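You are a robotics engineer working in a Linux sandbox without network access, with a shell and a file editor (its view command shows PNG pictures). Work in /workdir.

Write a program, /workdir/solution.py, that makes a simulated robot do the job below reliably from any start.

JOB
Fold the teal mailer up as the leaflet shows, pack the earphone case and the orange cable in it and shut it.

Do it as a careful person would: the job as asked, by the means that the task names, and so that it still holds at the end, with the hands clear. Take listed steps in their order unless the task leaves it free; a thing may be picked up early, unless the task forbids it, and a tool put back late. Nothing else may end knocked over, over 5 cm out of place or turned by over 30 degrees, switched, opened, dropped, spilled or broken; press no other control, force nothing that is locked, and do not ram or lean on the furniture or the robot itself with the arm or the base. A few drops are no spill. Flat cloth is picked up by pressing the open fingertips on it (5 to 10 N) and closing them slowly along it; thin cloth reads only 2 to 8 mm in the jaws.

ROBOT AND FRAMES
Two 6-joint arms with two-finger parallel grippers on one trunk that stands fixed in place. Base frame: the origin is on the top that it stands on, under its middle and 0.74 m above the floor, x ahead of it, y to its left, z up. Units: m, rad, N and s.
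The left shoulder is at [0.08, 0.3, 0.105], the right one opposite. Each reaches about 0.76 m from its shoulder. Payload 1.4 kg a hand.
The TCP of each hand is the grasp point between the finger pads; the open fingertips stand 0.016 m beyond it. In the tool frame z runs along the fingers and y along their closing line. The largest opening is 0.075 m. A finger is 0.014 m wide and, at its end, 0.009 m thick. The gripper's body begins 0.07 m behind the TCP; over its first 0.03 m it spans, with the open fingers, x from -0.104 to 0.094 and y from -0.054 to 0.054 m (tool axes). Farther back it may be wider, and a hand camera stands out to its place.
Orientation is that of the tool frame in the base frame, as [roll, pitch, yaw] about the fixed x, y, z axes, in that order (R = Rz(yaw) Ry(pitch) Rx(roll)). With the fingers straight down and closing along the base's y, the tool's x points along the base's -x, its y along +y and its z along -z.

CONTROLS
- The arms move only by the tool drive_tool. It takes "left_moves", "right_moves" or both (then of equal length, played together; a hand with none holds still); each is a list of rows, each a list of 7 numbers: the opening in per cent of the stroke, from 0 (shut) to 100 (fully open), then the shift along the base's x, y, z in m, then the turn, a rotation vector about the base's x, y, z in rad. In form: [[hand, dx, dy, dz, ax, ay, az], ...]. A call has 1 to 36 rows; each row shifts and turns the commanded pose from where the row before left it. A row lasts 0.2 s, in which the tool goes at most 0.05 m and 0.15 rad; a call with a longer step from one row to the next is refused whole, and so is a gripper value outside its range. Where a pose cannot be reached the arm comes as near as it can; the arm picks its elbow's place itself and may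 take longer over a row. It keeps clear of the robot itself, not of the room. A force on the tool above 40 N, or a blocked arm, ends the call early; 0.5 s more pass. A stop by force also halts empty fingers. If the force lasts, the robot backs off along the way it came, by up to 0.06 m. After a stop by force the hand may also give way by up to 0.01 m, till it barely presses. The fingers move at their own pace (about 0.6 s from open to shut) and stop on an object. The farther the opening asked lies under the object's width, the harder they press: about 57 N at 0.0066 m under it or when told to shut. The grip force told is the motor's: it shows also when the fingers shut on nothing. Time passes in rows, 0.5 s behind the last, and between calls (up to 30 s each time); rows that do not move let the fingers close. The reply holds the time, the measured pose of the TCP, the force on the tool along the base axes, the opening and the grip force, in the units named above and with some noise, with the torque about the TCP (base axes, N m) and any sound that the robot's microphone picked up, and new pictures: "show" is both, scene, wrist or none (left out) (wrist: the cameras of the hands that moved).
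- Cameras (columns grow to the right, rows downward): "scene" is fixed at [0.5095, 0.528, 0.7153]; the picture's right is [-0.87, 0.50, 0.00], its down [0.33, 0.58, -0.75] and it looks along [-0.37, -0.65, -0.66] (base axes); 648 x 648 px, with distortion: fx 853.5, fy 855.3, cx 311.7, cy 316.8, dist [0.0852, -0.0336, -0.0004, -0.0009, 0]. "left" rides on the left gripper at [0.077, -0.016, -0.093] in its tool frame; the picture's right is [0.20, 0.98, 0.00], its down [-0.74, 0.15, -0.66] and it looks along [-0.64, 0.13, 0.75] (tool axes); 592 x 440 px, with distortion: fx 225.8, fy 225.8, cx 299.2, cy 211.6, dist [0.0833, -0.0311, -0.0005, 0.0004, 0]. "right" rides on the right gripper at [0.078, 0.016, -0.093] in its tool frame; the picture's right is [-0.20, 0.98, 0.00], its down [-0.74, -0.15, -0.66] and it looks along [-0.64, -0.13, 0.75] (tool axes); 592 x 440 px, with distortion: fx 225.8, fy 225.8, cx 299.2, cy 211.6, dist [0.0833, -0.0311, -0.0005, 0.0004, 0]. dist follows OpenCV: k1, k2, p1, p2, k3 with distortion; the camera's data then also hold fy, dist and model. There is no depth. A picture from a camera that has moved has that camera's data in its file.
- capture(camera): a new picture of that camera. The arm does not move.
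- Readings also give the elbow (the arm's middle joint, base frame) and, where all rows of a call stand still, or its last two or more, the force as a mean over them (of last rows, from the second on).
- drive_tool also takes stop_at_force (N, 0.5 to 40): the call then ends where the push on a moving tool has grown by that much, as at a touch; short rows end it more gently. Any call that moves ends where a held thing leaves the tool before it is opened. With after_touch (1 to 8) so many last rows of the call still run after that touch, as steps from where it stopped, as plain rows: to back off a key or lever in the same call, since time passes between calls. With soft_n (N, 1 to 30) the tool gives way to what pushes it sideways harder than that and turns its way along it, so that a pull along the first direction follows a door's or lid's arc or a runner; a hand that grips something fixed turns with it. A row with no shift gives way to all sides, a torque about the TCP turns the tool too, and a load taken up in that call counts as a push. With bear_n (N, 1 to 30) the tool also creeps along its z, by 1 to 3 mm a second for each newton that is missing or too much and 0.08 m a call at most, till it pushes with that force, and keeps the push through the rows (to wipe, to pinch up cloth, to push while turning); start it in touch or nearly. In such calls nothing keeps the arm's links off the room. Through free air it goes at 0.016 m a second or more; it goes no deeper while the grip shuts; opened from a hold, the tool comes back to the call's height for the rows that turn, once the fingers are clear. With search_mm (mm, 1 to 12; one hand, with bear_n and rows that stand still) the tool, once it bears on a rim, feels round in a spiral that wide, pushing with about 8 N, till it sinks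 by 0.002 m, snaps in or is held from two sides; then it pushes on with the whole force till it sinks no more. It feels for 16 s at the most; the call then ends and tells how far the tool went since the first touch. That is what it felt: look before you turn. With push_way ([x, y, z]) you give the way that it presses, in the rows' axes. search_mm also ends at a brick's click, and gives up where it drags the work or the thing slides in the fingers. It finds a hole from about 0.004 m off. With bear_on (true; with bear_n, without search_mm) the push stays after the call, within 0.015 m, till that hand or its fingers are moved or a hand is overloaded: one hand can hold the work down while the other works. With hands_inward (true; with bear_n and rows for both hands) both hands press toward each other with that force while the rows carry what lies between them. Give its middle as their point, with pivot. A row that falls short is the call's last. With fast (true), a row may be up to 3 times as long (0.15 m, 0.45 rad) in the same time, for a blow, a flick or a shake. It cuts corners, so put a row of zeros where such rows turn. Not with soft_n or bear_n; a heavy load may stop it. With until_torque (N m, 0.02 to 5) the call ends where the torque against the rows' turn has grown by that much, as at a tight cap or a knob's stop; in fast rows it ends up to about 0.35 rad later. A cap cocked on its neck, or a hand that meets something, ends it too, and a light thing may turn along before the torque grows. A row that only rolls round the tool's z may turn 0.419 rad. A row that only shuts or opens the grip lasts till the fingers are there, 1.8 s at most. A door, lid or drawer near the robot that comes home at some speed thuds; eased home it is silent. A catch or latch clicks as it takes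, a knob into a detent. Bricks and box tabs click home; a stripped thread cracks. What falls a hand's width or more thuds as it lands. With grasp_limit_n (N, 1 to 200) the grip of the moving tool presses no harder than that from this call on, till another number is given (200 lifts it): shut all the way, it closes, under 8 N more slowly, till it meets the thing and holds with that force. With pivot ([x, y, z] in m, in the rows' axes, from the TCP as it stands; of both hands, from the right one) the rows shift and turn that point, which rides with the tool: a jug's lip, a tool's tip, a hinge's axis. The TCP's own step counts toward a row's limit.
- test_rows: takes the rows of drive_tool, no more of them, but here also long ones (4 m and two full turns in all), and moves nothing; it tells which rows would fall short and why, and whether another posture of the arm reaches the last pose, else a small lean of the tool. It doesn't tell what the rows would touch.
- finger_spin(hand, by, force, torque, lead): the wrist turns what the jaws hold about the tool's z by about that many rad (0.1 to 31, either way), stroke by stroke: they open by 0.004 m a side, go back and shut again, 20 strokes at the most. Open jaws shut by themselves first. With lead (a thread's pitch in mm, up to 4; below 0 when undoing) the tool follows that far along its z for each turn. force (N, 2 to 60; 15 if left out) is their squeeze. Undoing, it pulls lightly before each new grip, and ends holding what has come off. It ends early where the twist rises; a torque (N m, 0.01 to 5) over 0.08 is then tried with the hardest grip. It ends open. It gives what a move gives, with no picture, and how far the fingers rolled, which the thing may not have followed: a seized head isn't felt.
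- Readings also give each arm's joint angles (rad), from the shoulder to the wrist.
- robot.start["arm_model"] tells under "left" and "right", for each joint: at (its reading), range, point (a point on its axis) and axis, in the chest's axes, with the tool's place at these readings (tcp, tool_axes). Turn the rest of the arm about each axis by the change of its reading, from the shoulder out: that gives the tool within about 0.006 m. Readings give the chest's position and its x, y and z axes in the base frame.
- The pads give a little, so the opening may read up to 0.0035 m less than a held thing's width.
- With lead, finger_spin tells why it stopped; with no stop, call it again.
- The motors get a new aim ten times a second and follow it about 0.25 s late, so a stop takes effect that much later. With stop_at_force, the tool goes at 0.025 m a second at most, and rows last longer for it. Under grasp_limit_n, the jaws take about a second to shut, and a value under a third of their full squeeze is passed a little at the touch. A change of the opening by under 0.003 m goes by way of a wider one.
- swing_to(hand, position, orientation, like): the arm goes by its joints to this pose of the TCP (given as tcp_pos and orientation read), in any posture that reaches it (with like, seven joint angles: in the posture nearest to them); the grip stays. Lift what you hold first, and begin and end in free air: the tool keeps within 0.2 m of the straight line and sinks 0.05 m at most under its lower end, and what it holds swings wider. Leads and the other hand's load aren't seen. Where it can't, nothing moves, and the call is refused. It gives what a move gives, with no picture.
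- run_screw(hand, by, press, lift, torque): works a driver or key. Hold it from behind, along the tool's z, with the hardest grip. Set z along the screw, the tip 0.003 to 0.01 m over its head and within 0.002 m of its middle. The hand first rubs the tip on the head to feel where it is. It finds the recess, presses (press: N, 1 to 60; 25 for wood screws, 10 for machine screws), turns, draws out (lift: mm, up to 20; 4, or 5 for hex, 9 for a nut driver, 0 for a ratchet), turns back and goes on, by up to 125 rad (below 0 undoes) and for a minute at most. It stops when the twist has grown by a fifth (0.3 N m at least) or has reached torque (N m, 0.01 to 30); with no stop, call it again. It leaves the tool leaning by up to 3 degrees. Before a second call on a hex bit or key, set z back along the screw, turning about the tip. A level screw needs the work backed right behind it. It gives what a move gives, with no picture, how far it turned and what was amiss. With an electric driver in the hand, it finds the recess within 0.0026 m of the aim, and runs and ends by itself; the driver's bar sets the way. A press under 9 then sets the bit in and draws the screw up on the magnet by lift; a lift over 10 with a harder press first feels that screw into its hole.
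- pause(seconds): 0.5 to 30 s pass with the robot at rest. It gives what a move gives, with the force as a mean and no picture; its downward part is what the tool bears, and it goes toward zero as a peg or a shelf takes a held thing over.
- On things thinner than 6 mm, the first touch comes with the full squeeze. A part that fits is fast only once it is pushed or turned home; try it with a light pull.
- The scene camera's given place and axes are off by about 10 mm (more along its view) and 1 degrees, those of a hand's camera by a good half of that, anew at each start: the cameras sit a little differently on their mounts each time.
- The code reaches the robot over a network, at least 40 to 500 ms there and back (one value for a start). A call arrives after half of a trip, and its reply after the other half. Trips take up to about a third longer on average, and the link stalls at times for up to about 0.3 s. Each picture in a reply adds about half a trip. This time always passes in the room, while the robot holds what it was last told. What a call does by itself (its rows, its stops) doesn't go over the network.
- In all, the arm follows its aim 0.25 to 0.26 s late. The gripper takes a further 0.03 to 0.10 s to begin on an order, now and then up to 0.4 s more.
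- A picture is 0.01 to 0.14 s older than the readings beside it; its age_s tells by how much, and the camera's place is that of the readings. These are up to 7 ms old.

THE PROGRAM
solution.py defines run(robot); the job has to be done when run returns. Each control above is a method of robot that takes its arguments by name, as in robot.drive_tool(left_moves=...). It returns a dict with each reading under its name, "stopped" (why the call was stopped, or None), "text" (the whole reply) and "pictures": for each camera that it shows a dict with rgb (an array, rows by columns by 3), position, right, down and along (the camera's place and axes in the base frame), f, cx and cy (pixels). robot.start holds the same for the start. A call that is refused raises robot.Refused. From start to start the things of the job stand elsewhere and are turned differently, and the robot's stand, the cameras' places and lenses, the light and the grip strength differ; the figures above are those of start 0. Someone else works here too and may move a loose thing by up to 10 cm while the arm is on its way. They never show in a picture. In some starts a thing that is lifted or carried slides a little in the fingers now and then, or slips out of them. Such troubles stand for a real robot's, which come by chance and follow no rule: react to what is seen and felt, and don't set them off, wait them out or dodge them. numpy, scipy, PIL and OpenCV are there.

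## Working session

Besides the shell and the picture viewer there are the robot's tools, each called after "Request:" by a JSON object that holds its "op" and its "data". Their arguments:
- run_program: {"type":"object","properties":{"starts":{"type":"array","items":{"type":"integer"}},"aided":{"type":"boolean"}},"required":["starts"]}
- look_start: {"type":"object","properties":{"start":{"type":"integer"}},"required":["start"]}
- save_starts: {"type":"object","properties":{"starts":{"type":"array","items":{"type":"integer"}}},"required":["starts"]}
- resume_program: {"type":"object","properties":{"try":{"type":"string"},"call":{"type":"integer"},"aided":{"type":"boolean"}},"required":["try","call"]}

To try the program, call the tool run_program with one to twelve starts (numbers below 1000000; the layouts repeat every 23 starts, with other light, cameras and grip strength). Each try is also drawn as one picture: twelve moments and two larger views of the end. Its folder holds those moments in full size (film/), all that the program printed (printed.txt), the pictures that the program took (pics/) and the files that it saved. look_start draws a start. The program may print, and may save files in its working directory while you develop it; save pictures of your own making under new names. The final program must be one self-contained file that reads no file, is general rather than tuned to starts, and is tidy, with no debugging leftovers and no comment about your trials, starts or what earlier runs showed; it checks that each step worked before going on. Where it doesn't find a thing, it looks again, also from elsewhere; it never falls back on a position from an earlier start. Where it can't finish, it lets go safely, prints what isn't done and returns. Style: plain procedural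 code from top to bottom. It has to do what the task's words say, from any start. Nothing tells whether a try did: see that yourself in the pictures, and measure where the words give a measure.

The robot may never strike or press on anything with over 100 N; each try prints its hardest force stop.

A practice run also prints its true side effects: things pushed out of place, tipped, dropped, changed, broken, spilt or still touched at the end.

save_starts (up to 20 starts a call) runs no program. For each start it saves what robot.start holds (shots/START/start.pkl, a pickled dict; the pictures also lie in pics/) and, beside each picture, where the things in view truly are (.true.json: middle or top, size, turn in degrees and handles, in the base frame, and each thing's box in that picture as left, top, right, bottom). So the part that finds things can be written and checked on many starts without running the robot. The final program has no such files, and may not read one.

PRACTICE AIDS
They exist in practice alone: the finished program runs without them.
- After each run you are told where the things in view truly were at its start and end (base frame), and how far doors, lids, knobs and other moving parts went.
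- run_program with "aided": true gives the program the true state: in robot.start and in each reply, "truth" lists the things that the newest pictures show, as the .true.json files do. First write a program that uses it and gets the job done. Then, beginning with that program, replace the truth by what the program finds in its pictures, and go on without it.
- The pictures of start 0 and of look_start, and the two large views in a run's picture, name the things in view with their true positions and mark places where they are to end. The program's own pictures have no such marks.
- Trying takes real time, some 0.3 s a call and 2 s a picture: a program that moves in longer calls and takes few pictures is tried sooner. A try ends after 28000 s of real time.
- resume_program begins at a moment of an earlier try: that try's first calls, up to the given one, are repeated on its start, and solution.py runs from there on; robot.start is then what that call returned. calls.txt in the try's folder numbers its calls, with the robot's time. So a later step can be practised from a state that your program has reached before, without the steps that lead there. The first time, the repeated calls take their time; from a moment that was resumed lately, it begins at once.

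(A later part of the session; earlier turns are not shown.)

```bash
cd /workdir; ls; ls dev; wc -l dev/*.py; cat dev/lib.py
```

```text
__pycache__
dev
pics
runs
shots
solution.py
start0
col.pkl
col2.pkl
crop.py
dry.py
e1.py
e2.py
e3.py
e4.py
e5.py
e6.py
e7.py
e8.py
e9.py
fitcol.py
fitcol2.py
fitcol3.py
geo.py
geo0.py
lib.py
m.py
mk.sh
p1.py
p2.py
p3.py
p4.py
p5.py
p6.py
pr.sh
rect.py
sheet.py
spheres.pkl
top.py
    7 dev/crop.py
   49 dev/dry.py
   21 dev/e1.py
   18 dev/e2.py
   17 dev/e3.py
   24 dev/e4.py
   19 dev/e5.py
   35 dev/e6.py
   21 dev/e7.py
   13 dev/e8.py
   19 dev/e9.py
   23 dev/fitcol.py
   39 dev/fitcol2.py
   26 dev/fitcol3.py
   53 dev/geo.py
   17 dev/geo0.py
  360 dev/lib.py
   15 dev/m.py
   15 dev/p1.py
   35 dev/p2.py
   20 dev/p3.py
   60 dev/p4.py
   56 dev/p5.py
  125 dev/p6.py
   18 dev/rect.py
   20 dev/sheet.py
   16 dev/top.py
 1141 total
import numpy as np, cv2, pickle
from scipy.spatial.transform import Rotation as Rot
np.set_printoptions(precision=4, suppress=True, linewidth=170)
HANDS = ('left', 'right')
DOWN = np.diag([-1.0, 1.0, -1.0])
S = {}
LOG = []
SNAPS = {}

def rot(axis, deg):
    a = np.array({'x': [1, 0, 0], 'y': [0, 1, 0], 'z': [0, 0, 1]}[axis] if isinstance(axis, str) else axis, float)
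    return Rot.from_rotvec(a / np.linalg.norm(a) * np.radians(deg)).as_matrix()

def pose(h, r=None):
    r = r or S['last']
    return np.array(r[h + '_tcp_pos']), Rot.from_euler('xyz', r[h + '_orientation']).as_matrix()

def begin(robot):
    S.update(robot=robot, last=robot.start, cmd={h: pose(h, robot.start) for h in HANDS},
             grip={h: min(100, robot.start[h + '_gripper_width'] / 0.075 * 100) for h in HANDS}, truth={}, n=0)
    for h in HANDS:
        if S['grip'][h] < 8: S['grip'][h] = 0
    note(robot.start)
    load_arms(robot.start) if 'arm_model' in robot.start else load_arms(ARMS0)
    if 'RESUME' in globals():
        import base64
        S.update(pickle.loads(base64.b64decode(RESUME)))

def snap():
    import copy
    SNAPS[S['n']] = copy.deepcopy({k: v for k, v in S.items() if k not in ('robot', 'last')})

def wait(t):
    S['n'] += 1
    r = note(S['robot'].pause(seconds=t)); snap()
    return r

def note(r):
    if 'left_tcp_pos' in r: S['last'] = r
    t = r.get('truth')
    if t:
        for x in (t['things'] if isinstance(t, dict) else t):
            S['truth'][x['name'].replace('teal mailer ', '')] = dict(x, n=S['n'])
    LOG.append(r)
    return r

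def rows_for(start, way, step, turn):
    """way: list of dict hand -> (p, R, grip[, rows])"""
    out = {h: [] for h in start}
    cur = dict(start)
    for w in way:
        n = w.get('n', 1)
        for h in start:
            if h in w:
                p, R = w[h][0], w[h][1]
                n = max(n, int(np.ceil(np.linalg.norm(p - cur[h][0]) / w.get('step', step) - 1e-6)), int(np.ceil(Rot.from_matrix(R @ cur[h][1].T).magnitude() / turn - 1e-6)))
        for h in start:
            p, R, g = w.get(h, cur[h])
            if g is None: g = cur[h][2]
            d = (np.array(p) - cur[h][0]) / n
            a = Rot.from_matrix(R @ cur[h][1].T).as_rotvec() / n
            out[h] += [[float(g)] + [float(x) for x in d] + [float(x) for x in a]] * n
            cur[h] = (np.array(p, float), R, g)
    return out, cur

def drive(way, step=0.04, turn=0.14, show=None, **kw):
    hs = [h for h in HANDS if any(h in w for w in way)]
    rows, cur = rows_for({h: (*S['cmd'][h], S['grip'][h]) for h in hs}, way, step, turn)
    n = len(rows[hs[0]])
    for i in range(0, n, 36):
        a = {h + '_moves': rows[h][i:i + 36] for h in hs}
        if show and i + 36 >= n: a['show'] = show
        S['n'] += 1
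        r = note(S['robot'].drive_tool(**a, **kw))
        if 'out of reach' in r['text']: print('REACH', [l for l in r['text'].split('\n') if 'out of reach' in l])
        if r['stopped'] or 'out of reach' in r['text']:
            print('STOPPED', r['stopped'])
            for h in hs:
                S['cmd'][h] = pose(h); S['grip'][h] = rows[h][i][0]
            snap()
            return r
    for h in hs:
        S['cmd'][h] = cur[h][:2]; S['grip'][h] = cur[h][2]
    snap()
    return r

def go(h, p, R=None, g=None, **kw):
    return drive([{h: (np.array(p, float), S['cmd'][h][1] if R is None else R, g)}], **kw)

def rep(tag, hs=HANDS):
    r = S['last']
    for h in hs:
        p, R = pose(h)
        print(f"[{S['n']}] {tag} t={r['t']:.1f} {h[0]} p={p*1000} err={np.round((p-S['cmd'][h][0])*1000,1)} rerr={np.round(np.degrees(Rot.from_matrix(R@S['cmd'][h][1].T).as_rotvec()),1)} F={r[h+'_wrist_force']} w={r[h+'_gripper_width']} q={np.round(r[h+'_joint angles'],2)}")

def angles(tag=''):
    T = S['truth']
    m = T.get('teal mailer', {})
    sh = lambda n: ''.join(w[0] for w in n.split())
    print('   ', tag, m.get('centre'), m.get('yaw'), m.get('tilt'), ' '.join(f"{sh(n)}={x['now']:.0f}" for n, x in sorted(T.items()) if 'now' in x and x['n'] == S['n'] and abs(x['now']) >= 0.5))

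def cap(c):
    S['n'] += 1
    r = note(S['robot'].capture(camera=c)); snap()
    return r

def save():
    pickle.dump(LOG, open('log.pkl', 'wb')); pickle.dump(SNAPS, open('snaps.pkl', 'wb'))

JOINTS = (0, 1, 3, 4, 5, 6)

def axis_turn(a, t):
    K = np.array([[0, -a[2], a[1]], [a[2], 0, -a[0]], [-a[1], a[0], 0]])
    return np.eye(3) + np.sin(t) * K + (1 - np.cos(t)) * K @ K

def load_arms(start):
    S['arm'] = {}
    for h in HANDS:
        m = start['arm_model'][h]
        o = np.array(start['chest position'])
        ax = np.array(m['axis'])[list(JOINTS)]
        S['arm'][h] = dict(at=np.array(m['at'])[list(JOINTS)], lim=np.array(m['range'])[list(JOINTS)], pt=np.array(m['point'])[list(JOINTS)] + o,
                           ax=ax / np.linalg.norm(ax, axis=1)[:, None], tcp=np.array(m['tcp']) + o, R=Rot.from_matrix(np.array(m['tool_axes']).T).as_matrix())

def fk(h, q):
    A = S['arm'][h]
    R, t = np.eye(3), np.zeros(3)
    pts, axs = [], []
    for i in range(6):
        pts.append(R @ A['pt'][i] + t); axs.append(R @ A['ax'][i])
        Ri = axis_turn(A['ax'][i], q[i] - A['at'][i])
        t = t + R @ (A['pt'][i] - Ri @ A['pt'][i]); R = R @ Ri
    return R @ A['tcp'] + t, R @ A['R'], np.array(pts), np.array(axs)

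def joints(h, r=None):
    return np.array((r or S['last'])[h + '_joint angles'])[list(JOINTS)]

def ik(h, p, R, q=None):
    A = S['arm'][h]
    if q is None:
        d = np.array(p)[:2] - A['pt'][0, :2] - 0.044 * R[:2, 0] - 0.17 * R[:2, 2]
        az = np.arctan2(d[1], d[0]); s = A['ax'][0, 2]
        q = np.array([az * s, 0.3, 1.5, 1.0, 1.57, 0.0])
    q = np.array(q, float)
    for _ in range(60):
        pp, RR, pts, axs = fk(h, q)
        e = np.r_[p - pp, 0.2 * Rot.from_matrix(R @ RR.T).as_rotvec()]
        if np.linalg.norm(e) < 1e-4: break
        J = np.vstack([np.cross(axs, pp - pts).T, 0.2 * axs.T])
        dq = np.linalg.solve(J.T @ J + 1e-5 * np.eye(6), J.T @ e)
        q += dq * min(1, 0.4 / np.abs(dq).max())
    margin = np.minimum(q - A['lim'][:, 0], A['lim'][:, 1] - q).min()
    return q, (margin if np.linalg.norm(e) < 1e-3 else -9)

def project(cam, P):
    d = np.asarray(P) - cam['position']
    z = d @ cam['along']
    x, y = d @ cam['right'] / z, d @ cam['down'] / z
    k1, k2, p1, p2, k3 = cam['dist']
    r = x * x + y * y
    g = 1 + k1 * r + k2 * r * r + k3 * r ** 3
    return np.stack([cam['f'] * (x * g + 2 * p1 * x * y + p2 * (r + 2 * x * x)) + cam['cx'], cam['fy'] * (y * g + p1 * (r + 2 * y * y) + 2 * p2 * x * y) + cam['cy']], -1)

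ARMS0 = {'arm_model': {'left': {'at': [0.00698, 0.44541, 0.0, 1.33186, 1.37881, 1.56155, 0.00628], 'range': [[-2.58309, 3.01942], [-1.53589, 2.05949], [0.0, 0.0], [0.03491, 3.05433], [-1.53589, 1.53589], [0.03491, 3.10669], [-2.05949, 2.05949]], 'point': [[0.06, 0.3, -0.0409], [0.08, 0.2998, 0.0], [0.08, 0.2998, 0.0], [0.1937, 0.2991, 0.2383], [0.4458, 0.2973, 0.2468], [0.4842, 0.2971, 0.1722], [0.4442, 0.297, 0.1375]], 'axis': [[0.0, 0.0, -1.0], [0.0069, 1.0, 0.0], [0.0, 0.0, 0.0], [0.0069, 1.0, 0.0], [0.0069, 1.0, 0.0], [0.9999, -0.0069, -0.0145], [0.0145, 0.0091, 0.9999]], 'slides': [False, False, False, False, False, False, False], 'tcp': [0.3983, 0.2959, 0.0072], 'tool_axes': [[-0.9999, 0.0007, 0.0145], [0.0005, 1.0, -0.0091], [-0.0145, -0.0091, -0.9999]]}, 'right': {'at': [0.00611, 0.46251, 0.0, 1.28282, 1.42262, 1.56608, 0.00803], 'range': [[-2.58309, 3.01942], [-1.53589, 2.05949], [0.0, 0.0], [0.03491, 3.05433], [-1.53589, 1.53589], [0.03491, 3.10669], [-2.05949, 2.05949]], 'point': [[0.06, -0.3, -0.0409], [0.08, -0.2999, 0.0], [0.08, -0.2999, 0.0], [0.1978, -0.2991, 0.2363], [0.4495, -0.2976, 0.2529], [0.487, -0.2974, 0.1779], [0.4466, -0.2975, 0.1436]], 'axis': [[0.0, 0.0, 1.0], [-0.0062, 1.0, 0.0], [0.0, 0.0, 0.0], [-0.0062, 1.0, 0.0], [-0.0062, 1.0, 0.0], [-0.9996, -0.0062, 0.0262], [-0.0263, 0.0045, -0.9996]], 'slides': [False, False, False, False, False, False, False], 'tcp': [0.3992, -0.2968, 0.0138], 'tool_axes': [[-0.9997, 0.0018, 0.0263], [0.0019, 1.0, 0.0045], [-0.0263, 0.0045, -0.9996]]}}, 'chest position': [-0.0, 0.0002, 0.1051]}

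def ori(yaw=0, out=0, side=0):
    """fingers down, turned by yaw; out leans the tips away from the camera side, side leans them to the left"""
    return rot('z', yaw) @ rot('y', -out) @ rot('x', side) @ DOWN

def quiet():
    import sys
    sys.stdout.flush()
    print(' ' * 3000)

def frame():
    m = S['truth']['teal mailer']
    S['c'] = np.array(m['centre'][:2] + [0.0]); S['a'] = m['yaw'] - 90

def W(u, v, z):
    return S['c'] + rot('z', S['a']) @ np.array([u, v, z]) / 1000

def T(u, v, z, yaw, out=0, side=0, g=0, y=0):
    """fingertip at (u, v, z) mm in the mailer's frame"""
    R = ori(yaw + S['a'], out, side)
    return (W(u, v, z) - R @ np.array([0, y / 1000, 0.018]), R, g)

def tip(h):
    p, R = pose(h)
    return rot('z', -S['a']) @ (p + R[:, 2] * 0.018 - S['c']) * 1000

def rp(tag, hs=HANDS):
    r = S['last']
    print(f"[{S['n']}] {tag}", *[f"{h[0]} tip={np.round(tip(h))} e={np.round(rot('z',-S['a'])@(pose(h)[0]-S['cmd'][h][0])*1000)} w={r[h+'_gripper_width']*1000:.1f}" for h in hs], end='')
    angles()
    for l in r['text'].split('\n'):
        if not l.startswith(('left', 'right', 'chest', 't:', 'pictures', 'truth', 'stops so')): print('      >', l[:150])

def rays(cam, uv):
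    K = np.array([[cam['f'], 0, cam['cx']], [0, cam['fy'], cam['cy']], [0, 0, 1]])
    n = cv2.undistortPoints(np.array(uv, float).reshape(-1, 1, 2), K, np.array(cam['dist'], float)).reshape(-1, 2)
    return n[:, :1] * cam['right'] + n[:, 1:] * cam['down'] + cam['along']

KP = np.array([80.0, 80.0, 80.0, 10.0, 10.0, 10.0])

def loaded(h, pose_, F):
    """the command under which the tool stands at pose_ and pushes with F (mailer frame) at its tip"""
    p, R, g = pose_
    q, m = ik(h, p, R)
    _, _, pts, axs = fk(h, q)
    tau = np.cross(axs, p + 0.018 * R[:, 2] - pts) @ (rot('z', S['a']) @ np.array(F, float))
    p2, R2, _, _ = fk(h, q + tau / KP)
    return p2, R2, g

def aim(zdir, xhint):
    """tool axes from the fingers' direction and a hint for the camera side, both in the mailer's frame"""
    z = np.array(zdir, float); z /= np.linalg.norm(z)
    x = np.array(xhint, float); x -= z * (x @ z); x /= np.linalg.norm(x)
    return rot('z', S['a']) @ np.c_[x, np.cross(z, x), z]

def A(u, v, z, R, g=0, y=0):
    return (W(u, v, z) - R @ np.array([0, y / 1000, 0.018]), R, g)

def qerr(h):
    q = joints(h); qc, _ = ik(h, *S['cmd'][h], q)
    p, R, pts, axs = fk(h, q)
    Jv = np.cross(axs, p + 0.018 * R[:, 2] - pts)
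    w = np.array([.3, .3, .3, 1, 3, 3])
    F = np.linalg.lstsq(Jv * w[:, None], KP * (qc - q) * w, rcond=None)[0]
    return np.round(KP * (qc - q), 2), np.round(rot('z', -S['a']) @ F, 1)

SPH = np.array([[1.0, -0.047, -0.041, 0.075, 0.04], [1.0, -0.012, 0.003, 0.165, 0.035], [1.0, -0.001, 0.002, 0.211, 0.038], [1.0, -0.003, -0.006, 0.252, 0.044], [2.0, -0.016, -0.031, -0.002, 0.033], [2.0, -0.054, 0.001, -0.063, 0.039], [2.0, -0.081, 0.003, -0.065, 0.04], [2.0, -0.069, -0.0, 0.001, 0.037], [3.0, -0.046, -0.003, -0.142, 0.028], [3.0, -0.019, 0.017, -0.099, 0.017], [3.0, -0.04, -0.055, -0.095, 0.008], [3.0, -0.098, -0.029, -0.087, 0.012], [3.0, 0.007, 0.04, -0.1, 0.014], [3.0, -0.076, 0.006, -0.026, 0.011], [3.0, -0.038, 0.012, -0.008, 0.008], [3.0, 0.028, -0.01, -0.121, 0.008], [3.0, 0.091, -0.029, -0.109, 0.008]])

def link_frames(h, q):
    p, R, pts, axs = fk(h, q); s = 1 if h == 'left' else -1
    def F(o, z, y):
        z = z / np.linalg.norm(z); y = y - z * (y @ z); y /= np.linalg.norm(y); return np.c_[np.cross(y, z), y * s, z, o]
    return np.array([F(pts[1], pts[2] - pts[1], axs[1]), F(pts[2], pts[3] - pts[2], axs[1]), F(pts[3], axs[4] * np.sign(axs[4] @ np.cross(axs[1], pts[4] - pts[3])), axs[1]), np.c_[R[:, 0], R[:, 1] * s, R[:, 2], p]])

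def spheres(h, q):
    F = link_frames(h, q)[SPH[:, 0].astype(int)]
    return np.einsum('kij,kj->ki', F[..., :3], SPH[:, 1:4]) + F[..., 3]

def self_gap(q, g=None):
    a, b = spheres('left', q['left']), spheres('right', q['right'])
    d = np.linalg.norm(a[:, None] - b, axis=-1) - SPH[:, 4][:, None] - SPH[:, 4]
    i = np.unravel_index(d.argmin(), d.shape)
    return d.min() - 0.004, 'L%d-R%d' % i

def gap(l, r):
    (ql, ml), (qr, mr) = ik('left', *l[:2]), ik('right', *r[:2])
    g = self_gap({'left': ql, 'right': qr})
    return round(g[0] * 1000), g[1], round(ml, 2), round(mr, 2)

def blank_panels():
    """name -> (parent, hinge point, hinge axis, outline), flat, in mm; l is the +v side"""
    box = lambda u0, u1, v0, v1: [(u0, v0), (u1, v0), (u1, v1), (u0, v1)]
    P = {'base': (None, (0, 0), (0, 1), box(-56.5, 56.5, -93.3, 93.3)),
         'F': ('base', (56.5, 0), (0, -1), [(56.5, -90), (118.7, -90), (118.7, -11), (111, -8), (108, 0), (111, 8), (118.7, 11), (118.7, 90), (56.5, 90)]),
         'B': ('base', (-56.5, 0), (0, 1), box(-119.2, -56.5, -90, 90)),
         'L': ('B', (-119.2, 0), (0, 1), box(-229.1, -119.2, -82, 82)),
         'T': ('L', (-229.1, 0), (0, 1), [(-229.1, -77), (-229.1, 77), (-268, 76), (-280, 71), (-285, 58), (-285, -58), (-280, -71), (-268, -76)])}
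    for n, s in (('l', 1), ('r', -1)):
        m = lambda pts, k=1: [(k * u, s * v) for u, v in pts]
        ear = [(58.5, 90), (116, 90), (114.5, 118), (101, 142), (62.5, 142), (58.5, 138)]
        P['EF' + n] = ('F', (0, s * 90), (s, 0), m(ear))
        P['EB' + n] = ('B', (0, s * 90), (s, 0), m(ear, -1))
        P['O' + n] = ('base', (0, s * 93.3), (s, 0), m(box(-57, 57, 93.3, 156.3)))
        P['C' + n] = ('O' + n, (0, s * 156.3), (s, 0), m(box(-53.5, 53.5, 156.3, 163.2)))
        P['I' + n] = ('C' + n, (0, s * 163.2), (s, 0), m([(-53, 163.2), (53, 163.2), (50, 224), (-50, 224)]))
        P['W' + n] = ('L', (0, s * 82), (s, 0), m([(-121, 82), (-124, 95), (-131, 108), (-146, 123), (-168, 135), (-203, 135), (-222, 82)]))
    return P

PANELS = blank_panels()

def fold(ang):
    """name -> (R, t) that carry flat points (mm) to their folded place"""
    out = {}
    for n, (par, o, ax, _) in PANELS.items():
        R0, t0 = out[par] if par else (np.eye(3), np.zeros(3))
        o = np.array([*o, 1.5]); R = axis_turn(np.array([*ax, 0.0]), np.radians(ang.get(n, 0)))
        out[n] = (R0 @ R, t0 + R0 @ (o - R @ o))
    return out

NAMES = {'front wall': 'F', 'back wall': 'B', 'lid': 'L', 'tuck flap': 'T'}
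for _a, _n in (('right', 'l'), ('left', 'r')):
    NAMES.update({f'{_a} front ear': 'EF' + _n, f'{_a} back ear': 'EB' + _n, f'{_a} outer wall': 'O' + _n, f'{_a} wall top': 'C' + _n, f'{_a} inner wall': 'I' + _n, f'{_a} lid wing': 'W' + _n})

def angles(tag=''):
    T = S['truth']
    m = T.get('teal mailer', {})
    print('  ', np.round(np.array(m.get('centre')) * 1000).astype(int).tolist(), m.get('yaw'), m.get('tilt'), ' '.join(f"{NAMES.get(n, n)}={x['now']:.0f}" for n, x in sorted(T.items(), key=lambda k: NAMES.get(k[0], k[0])) if 'now' in x and x['n'] == S['n'] and abs(x['now']) >= 1.5))

def frame():
    if 'DRY' in globals() and S['n']: return
    m = S['truth']['teal mailer']
    S['c'] = np.array(m['centre'][:2] + [0.0]); S['a'] = m['yaw'] - 90

def rp(tag, hs=HANDS):
    r = S['last']
    I = lambda x: ','.join(str(int(round(k))) for k in x)
    print(f"[{S['n']}] {tag}", *[f"{h[0]}({I(tip(h))}) e({I(rot('z',-S['a'])@(pose(h)[0]-S['cmd'][h][0])*1000)}) w{r[h+'_gripper_width']*1000:.0f}" for h in hs], end='')
    angles()
    for l in r['text'].split('\n'):
        if l and not l.startswith(('left', 'right', 'chest', 't:', 'pictures', 'truth', 'stops so')): print('      >', l[:150])

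def hold(h, P, force=18, up=25):
    """P(z) is the pose with the fingertips at height z"""
    drive([{h: P(up)}, {h: P(2), 'step': 0.008}, {h: loaded(h, P(2), [0, 0, -force]), 'step': 0.008}])

def unhold(h, P, up=40):
    drive([{h: P(4), 'step': 0.015}, {h: P(up)}])

def arc(hinge, sign, r, deg, off=0):
    """a point r along a panel that stands at deg, off behind its outer face; sign is the way it lies when flat"""
    c, s = np.cos(np.radians(deg)), np.sin(np.radians(deg))
    return hinge + sign * (r * c + off * s), 1.5 + r * s - off * c

def lean(az, tilt, yaw):
    """hand at yaw, then leaned by tilt so that its back goes toward azimuth az (mailer frame)"""
    return rot('z', S['a']) @ rot([-np.sin(np.radians(az)), np.cos(np.radians(az)), 0], tilt) @ rot('z', yaw) @ DOWN

def push_arc(hinge, sign, v, r, deg, off, R, k=0.55, g=0, y=0, fmax=None):
    """the command that holds a wall at deg with the fingertip"""
    u, z = arc(hinge, sign, r, deg, off)
    f = k * np.radians(0.46 * deg + 5) / (r / 1000) * min(1, deg / 20)
    if fmax is not None: f = fmax
    c, s = np.cos(np.radians(deg)), np.sin(np.radians(deg))
    return A(u, v, z, R, g, y), [-sign * s * f, 0, c * f]

def M(s, u, v, z, az, tilt, yaw, g=0, y=0):
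    """a pose given for the left side, mirrored where s is -1"""
    return A(u, s * v, z, lean(s * az, tilt, s * yaw), g, s * y)

def wall_force(sign, deg, r, k=0.5, bias=0.0):
    f = k * np.radians(0.46 * deg + 5) / (r / 1000) * min(1, deg / 20)
    c, s = np.cos(np.radians(deg)), np.sin(np.radians(deg))
    return f * (np.array([-sign * s, 0, c]) - bias * np.array([sign * c, 0, s]))

def on(panel, ang, u, v, off=0):
    """the place (mailer frame, mm) of a flat point, off under the panel's outer face, and the panel's inner normal"""
    R, t = fold(ang)[panel]
    return R @ np.array([u, v, -off]) + t, R[:, 2]

def spring(k, deg, r):
    return k * np.radians(0.46 * deg + 5) / (r / 1000) * min(1, max(deg, 0) / 20)

def hand(s):
    return 'left' if s > 0 else 'right'

def push(s, P, F):
    return {hand(s): loaded(hand(s), P, np.array(F) * [1, s, 1])}

def D(s, p, zdir, xhint, g=0, y=0):
    m = np.array([1, s, 1])
    return A(*(np.array(p) * m), aim(np.array(zdir) * m, np.array(xhint) * m), g, s * y)

def rolled(s, P, deg):
    """the pose P after the box has been tipped about the base's edge on side s, the other side going up"""
    o = W(0, s * 94.5, 0); R = rot(rot('z', S['a'])[:, 0], -s * deg)
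    return o + R @ (P[0] - o), R @ P[1], P[2]
```

```bash
cd /workdir; cat dev/p6.py; echo ------; cat dev/m.py; cat dev/mk.sh; cat dev/pr.sh; cat dev/sheet.py
```

```text
def place():
    drive([{'right':(np.array([0.35,-0.35,0.12]),ori(-10),0),'left':(np.array([0.35,0.3,0.12]),ori(0),0)}])
    both=lambda u,v,z:{'left':T(u,v,z,0),'right':T(u,-v,z,0)}
    way=[both(82,168,25),dict(both(82,168,-3),step=0.008),dict(both(82,132,-3),step=0.01)]
    drive(way); rp('squeeze')
    c0,a0=S['c'],S['a']; way=[]
    for f in (.33,.66,1):
        S['c']=c0+(np.array([0.343,0.032,0])-c0)*f; S['a']=a0*(1-f)
        way.append(both(82,132,-3))
    drive(way,step=0.01); rp('pull')
    drive([both(82,170,-3),both(82,170,40)],step=0.02); rp('off'); frame()

def U(u,v,z,az,tilt,roll):
    return M(-1,u,v,z,az,tilt,az-90+roll,100,37)

def back_wall():
    P=lambda z:T(104,60,z,-30,15)
    drive([{'left':P(25),'right':U(-90,165,70,90,30,0)},{'right':U(-160,155,35,90,62,10)},{'right':U(-168,155,12,90,66,10)}]); rp('ready')
    drive([{'left':P(-19)}],step=0.006); rp('press',['left'])
    drive([{'right':U(-170,105,12,90,66,10)}],step=0.015); rp('under',['right'])
    H=lambda z:M(1,8,60,z,88,54,0)
    drive([{'left':P(25),'step':0.008},{'left':H(45)}]); rp('release'); hold('left',H,25); rp('hold')

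def Q(b,r,v,az,tilt,roll,off,k=0.5,bias=0):
    u,z=arc(-56.5,-1,r,b,off); return {'right':loaded('right',U(u,v,z,az,tilt,roll),wall_force(-1,b,r,k,bias))}

def back_wall2():
    H1=lambda z:M(1,8,60,z,88,54,0); H2=lambda z:M(1,14,112,z,88,54,0)
    drive([Q(20,112,98,90,66,20,6),Q(40,110,95,90,66,38,3),Q(62,108,92,90,66,55,0),Q(85,105,90,90,66,68,-3),Q(105,102,88,90,66,75,-6)],step=0.015); rp('wing')
    drive([Q(85,105,90,90,66,68,-3,0.3),Q(62,108,90,90,66,55,0,0),Q(50,108,88,90,66,48,4,0)],step=0.015); rp('back')
    drive([{'left':H1(4),'step':0.015},{'left':H1(16)},{'left':H2(16)}]); hold('left',H2,25,16); rp('hold')
    drive([Q(62,108,88,90,66,55,0,0.2),Q(85,105,88,90,66,68,-3),Q(105,102,86,90,66,75,-6)],step=0.015); rp('wing')
    drive([Q(122,100,85,90,64,78,-7)],step=0.015); rp('wing')
    drive([Q(138,98,84,90,60,80,-8)],step=0.015); rp('wing')
    drive([Q(152,98,84,90,56,80,-8)],step=0.015); rp('wing')
    drive([Q(122,100,86,90,64,78,-3,0.2),Q(100,102,88,90,66,75,0,0),Q(85,105,90,90,66,68,5,0),Q(76,108,95,92,66,65,12,0),Q(76,108,170,95,66,65,12,0)],step=0.012); rp('out')
    drive([{'right':U(-20,210,100,92,40,30)},{'left':H2(4),'step':0.015},{'left':H2(25)}]); rp('off')

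def front_wall():
    frame(); S['ang']=dict(B=70)
    H=lambda z:M(1,-14,-15,z,100,30,-85)
    def P(f,az,tilt,r,off,k=0.45):
        u,z=arc(56.5,1,r,f,off); return loaded('right',M(-1,u,35,z,az,tilt,0),wall_force(1,f,r,k))
    drive([{'right':M(-1,100,150,70,100,35,0),'left':M(1,30,100,40,92,42,-45)},{'left':M(1,10,40,30,96,33,-80)},{'right':M(-1,138,50,20,88,62,0),'left':H(25)}]); hold('left',H,22); rp('hold'); S['ang']=None
    drive([{'right':M(-1,136,35,-28,88,62,0)},{'right':M(-1,110,35,-28,74,64,0)}],step=0.02); rp('under',['right'])
    drive([{'right':P(*a)} for a in ((0,74,64,54,22),(30,75,64,52,13),(60,75,62,50,9),(90,72,58,50,9))],step=0.012); rp('fold 90')
    drive([{'right':P(*a)} for a in ((115,72,54,48,9),(135,75,50,48,8),(155,77,48,48,7))],step=0.012); rp('fold',['right'])
    drive([{'right':P(f,80,47,r,off,0)} for f,r,off in ((135,48,10),(110,48,12),(80,48,14),(72,90,14))],step=0.015); rp('back')



def G(s,z=22,g=0,u=57.5,v=45,tilt=37):
    return M(s,u,v,z,82,tilt,-90,g)

def pinch_front(s):
    h=hand(s)
    drive([{h:G(s,85,100,64)},{h:G(s,22,100,61),'step':0.02},{h:G(s,22,45,60),'n':2}]+[{h:G(s,22,g)} for g in (36,28,21,15,10,5,0,0)]); rp('pinch',[h])

def unpinch(s):
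    h=hand(s)
    drive([{h:G(s,22,g,58)} for g in (10,20,30,40)]+[{h:G(s,90,40,66)}])

def front_ear(s):
    h=hand(s)
    V=lambda u,v,z:M(s,u,v,z,90,39,-90)
    def P(f,rho=40,r=22,off=9,k=0.16):
        p,n=on('EFl',dict(F=86,EFl=f),56.5+r,90+rho,off)
        return push(s,V(*p),n*spring(k,f,rho))
    drive([{h:V(50,140,85)},{h:V(88,132,80)},{h:V(88,130,22)}]); rp('ready',[h])
    drive([P(0,off=12),P(30),P(60),P(90)],step=0.012); rp('ear',[h])
    drive([P(115),P(140)],step=0.012); rp('ear',[h])
    drive([P(165)],step=0.012); rp('ear',[h])
    drive([P(140,k=0),P(110,k=0),P(80,k=0,off=14),{h:V(20,130,85)}],step=0.02); rp('out',[h])


def Lg(s,B,L,g=0,v=70,r=102,off=0):
    p,n=on('L',dict(B=B,L=L),-56.5-r,v,off); up=np.cross(n,[0,1,0])*1.0
    up*=np.sign(up[2]); t=np.radians(58)
    return D(s,p,-(np.sin(t)*np.array([0,1,0])+np.cos(t)*up),-up,g)

def grip_lid(s,B,L=0):
    h=hand(s)
    drive([{h:Lg(s,B,L,100,150,135,-4)},{h:Lg(s,B,L,100,off=-4),'step':0.02},{h:Lg(s,B,L,45,off=-4),'n':2}]+[{h:Lg(s,B,L,g,off=-4)} for g in (36,28,21,15,10,5,0,0)]); rp('grip',[h])

def ungrip_lid(s,B,L=0):
    h=hand(s)
    drive([{h:Lg(s,B,L),'step':0.012}]+[{h:Lg(s,B,L,g)} for g in (15,30,60)]+[{h:Lg(s,B,L,60,150,135)}]); rp('ungrip',[h])

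def back_ear(s,B=88):
    h=hand(s)
    def P(f,r=24,rho=36,off=8,k=0.12):
        p,n=on('EBl',dict(B=B,EBl=f),-56.5-r,90+rho,off)
        return push(s,M(s,*p,90,55,-10),n*spring(k,f,rho))
    drive([{h:M(s,-40,195,70,90,50,-35)},{h:M(s,-88,175,28,90,55,-10)},{h:M(s,-88,132,24,90,55,-10)}]); rp('ready',[h])
    drive([P(0,off=18),P(30,off=12),P(60),P(90),P(115),P(140),P(152)],step=0.012); rp('ear')
    drive([P(140,k=0),{h:M(s,-24,78,78,90,55,-10)},{h:M(s,-10,150,90,90,52,-10)}],step=0.02); rp('out')

def under_chain(s,P,F):
    h,k=hand(s),hand(-s)
    U=lambda v,z:M(s,12,v,z,90,58,0)
    drive([{h:U(245,50)},{h:U(245,15),k:rolled(-s,P,10),'step':0.012,'n':8}]); rp('rolled')
    drive([{h:U(200,15)}],step=0.012); rp('under')
    drive([{k:P,'n':5},push(-s,P,F)],step=0.008); rp('down')

def one_finger(s,o,b,tilt,rho=42,off=8,F=0,g=0):
    p,n=on('Il',dict(Ol=o,Cl=b*.6,Il=b*.4),12,163.2+rho,off)
    return push(s,M(s,*p,90,tilt,0,g,-g*0.375),n*F)

def two_fingers(s,c,i,F,r=26,rho=42):
    a=dict(Ol=90,Cl=c,Il=i)
    p,n=on('Il',a,12,163.2+rho,4.5); q,m=on('Ol',a,12,93.3+r,4.5)
    d=q-p; tilt=np.degrees(np.arctan2(-d[2],d[1])); w=np.linalg.norm(d)-9
    return push(s,M(s,*(p+q)/2,90,tilt,0,np.clip(w/0.75,0,100)),F)

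def side_wall(s):
    h=hand(s)
    drive([one_finger(s,25,6,58,off=16),one_finger(s,45,8,58,off=10,F=1),one_finger(s,70,10,60,F=1.5)],step=0.012); rp('raise')
    drive([dict(one_finger(s,75,10,60,F=1.5,g=100),n=4),one_finger(s,90,14,60,F=2,g=100)],step=0.012); rp('open')
    drive([dict(two_fingers(s,40,15,(0,-4,-2)),n=4)],step=0.012); rp('curl')
    drive([dict(two_fingers(s,70,20,(0,-4,-4)),n=4)],step=0.012); rp('roll')
    drive([dict(two_fingers(s,90,40,(0,-4,-5)),n=4)],step=0.012); rp('roll')
    drive([dict(two_fingers(s,92,68,(0,-4,-4)),n=4)],step=0.012); rp('roll')
    drive([dict(two_fingers(s,90,90,(0,-3,-3)),n=4)],step=0.012); rp('roll')
    drive([dict(push(s,M(s,12,90,24,90,0,0,0),(0,-2,-3)),n=4)],step=0.012); rp('shut')
------

def run(robot):
    begin(robot); S['ang']=None; s=1; h='left'
    drive([dict(two_fingers(s,75,30,(0,-1,-6)),n=4)],step=0.012); rp('V')
    drive([{'right':G(-1)}],step=0.012); unpinch(-1); rp('free'); frame()
    drive([{'right':G(-1,120,100,20,150)}])
    grip_lid(-1,65)
    drive([push(-1,Lg(-1,78,0),(1.5,0,-3)),push(-1,Lg(-1,90,0),(2.5,0,-8))],step=0.006); rp('upright')
    drive([push(-1,Lg(-1,92,-10),(3.5,0,-15))],step=0.006); rp('upright')
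    drive([dict(two_fingers(s,90,40,(0,-2,-5)),n=4)],step=0.012); rp('roll')
    drive([dict(two_fingers(s,92,68,(0,-2,-4)),n=4)],step=0.012); rp('roll')
    drive([dict(two_fingers(s,90,90,(0,-2,-3)),n=4)],step=0.012); rp('roll')
    drive([dict(push(s,M(s,12,90,24,90,0,0,0),(0,-1,-3)),n=4)],step=0.012); rp('shut')
    cap('scene')
    save(); quiet()
#!/bin/bash
# R=run:call dev/mk.sh files
cd /workdir; cat dev/lib.py "$@" > solution.py
if [ -n "$R" ]; then python3 - "$R" >> solution.py <<'P'
import sys,glob,pickle,base64
r,c=sys.argv[1].split(':')
d=glob.glob(f'/workdir/runs/{r}*')[0]
print('\nRESUME = %r'%base64.b64encode(pickle.dumps(pickle.load(open(d+'/snaps.pkl','rb'))[int(c)])).decode())
P
fi
python3 -m py_compile solution.py
#!/bin/bash
d=$(ls -d /workdir/runs/${1}* | sort -V | tail -1); echo $d; grep -v '^ *$' $d/printed.txt | cut -c1-${W:-220}
#!/usr/bin/env python3
"""sheet.py [run] pattern... -> /tmp/a.png ; env S=scale C=cols CROP=l,t,r,b"""
import sys,glob,os
from PIL import Image,ImageDraw
runs=sorted(glob.glob('/workdir/runs/*'),key=lambda p:int(os.path.basename(p).split('_')[0]))
a=sys.argv[1:]
run=runs[-1]
if a and a[0].startswith('@'): run=[r for r in runs if os.path.basename(r).startswith(a[0][1:])][-1]; a=a[1:]
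fs=[]
for p in a: fs+=sorted(glob.glob(f'{run}/pics/{p}.png')) or sorted(glob.glob(f'{run}/{p}.png'))
s=float(os.environ.get('S',1)); c=int(os.environ.get('C',3))
ims=[Image.open(f).convert('RGB') for f in fs]
if 'CROP' in os.environ: ims=[i.crop(tuple(map(int,os.environ['CROP'].split(',')))) if ('scene' in f or 'film' in f or 'ALL' in os.environ) else i for i,f in zip(ims,fs)]
ims=[i.resize((int(i.width*s),int(i.height*s)),Image.LANCZOS) for i in ims]
if 'FLIP' in os.environ: ims=[i.rotate(180) if ('left' in f or 'right' in f) else i for i,f in zip(ims,fs)]
w=max(i.width for i in ims);h=max(i.height for i in ims); c=min(c,len(ims))
W=Image.new('RGB',(w*c,h*((len(ims)+c-1)//c)))
for k,(i,f) in enumerate(zip(ims,fs)):
    ImageDraw.Draw(i).text((3,3),os.path.basename(f)[:-4],fill=(255,255,0)); W.paste(i,(k%c*w,k//c*h))
W.save('/tmp/a.png'); print(run,len(fs),W.size)
```

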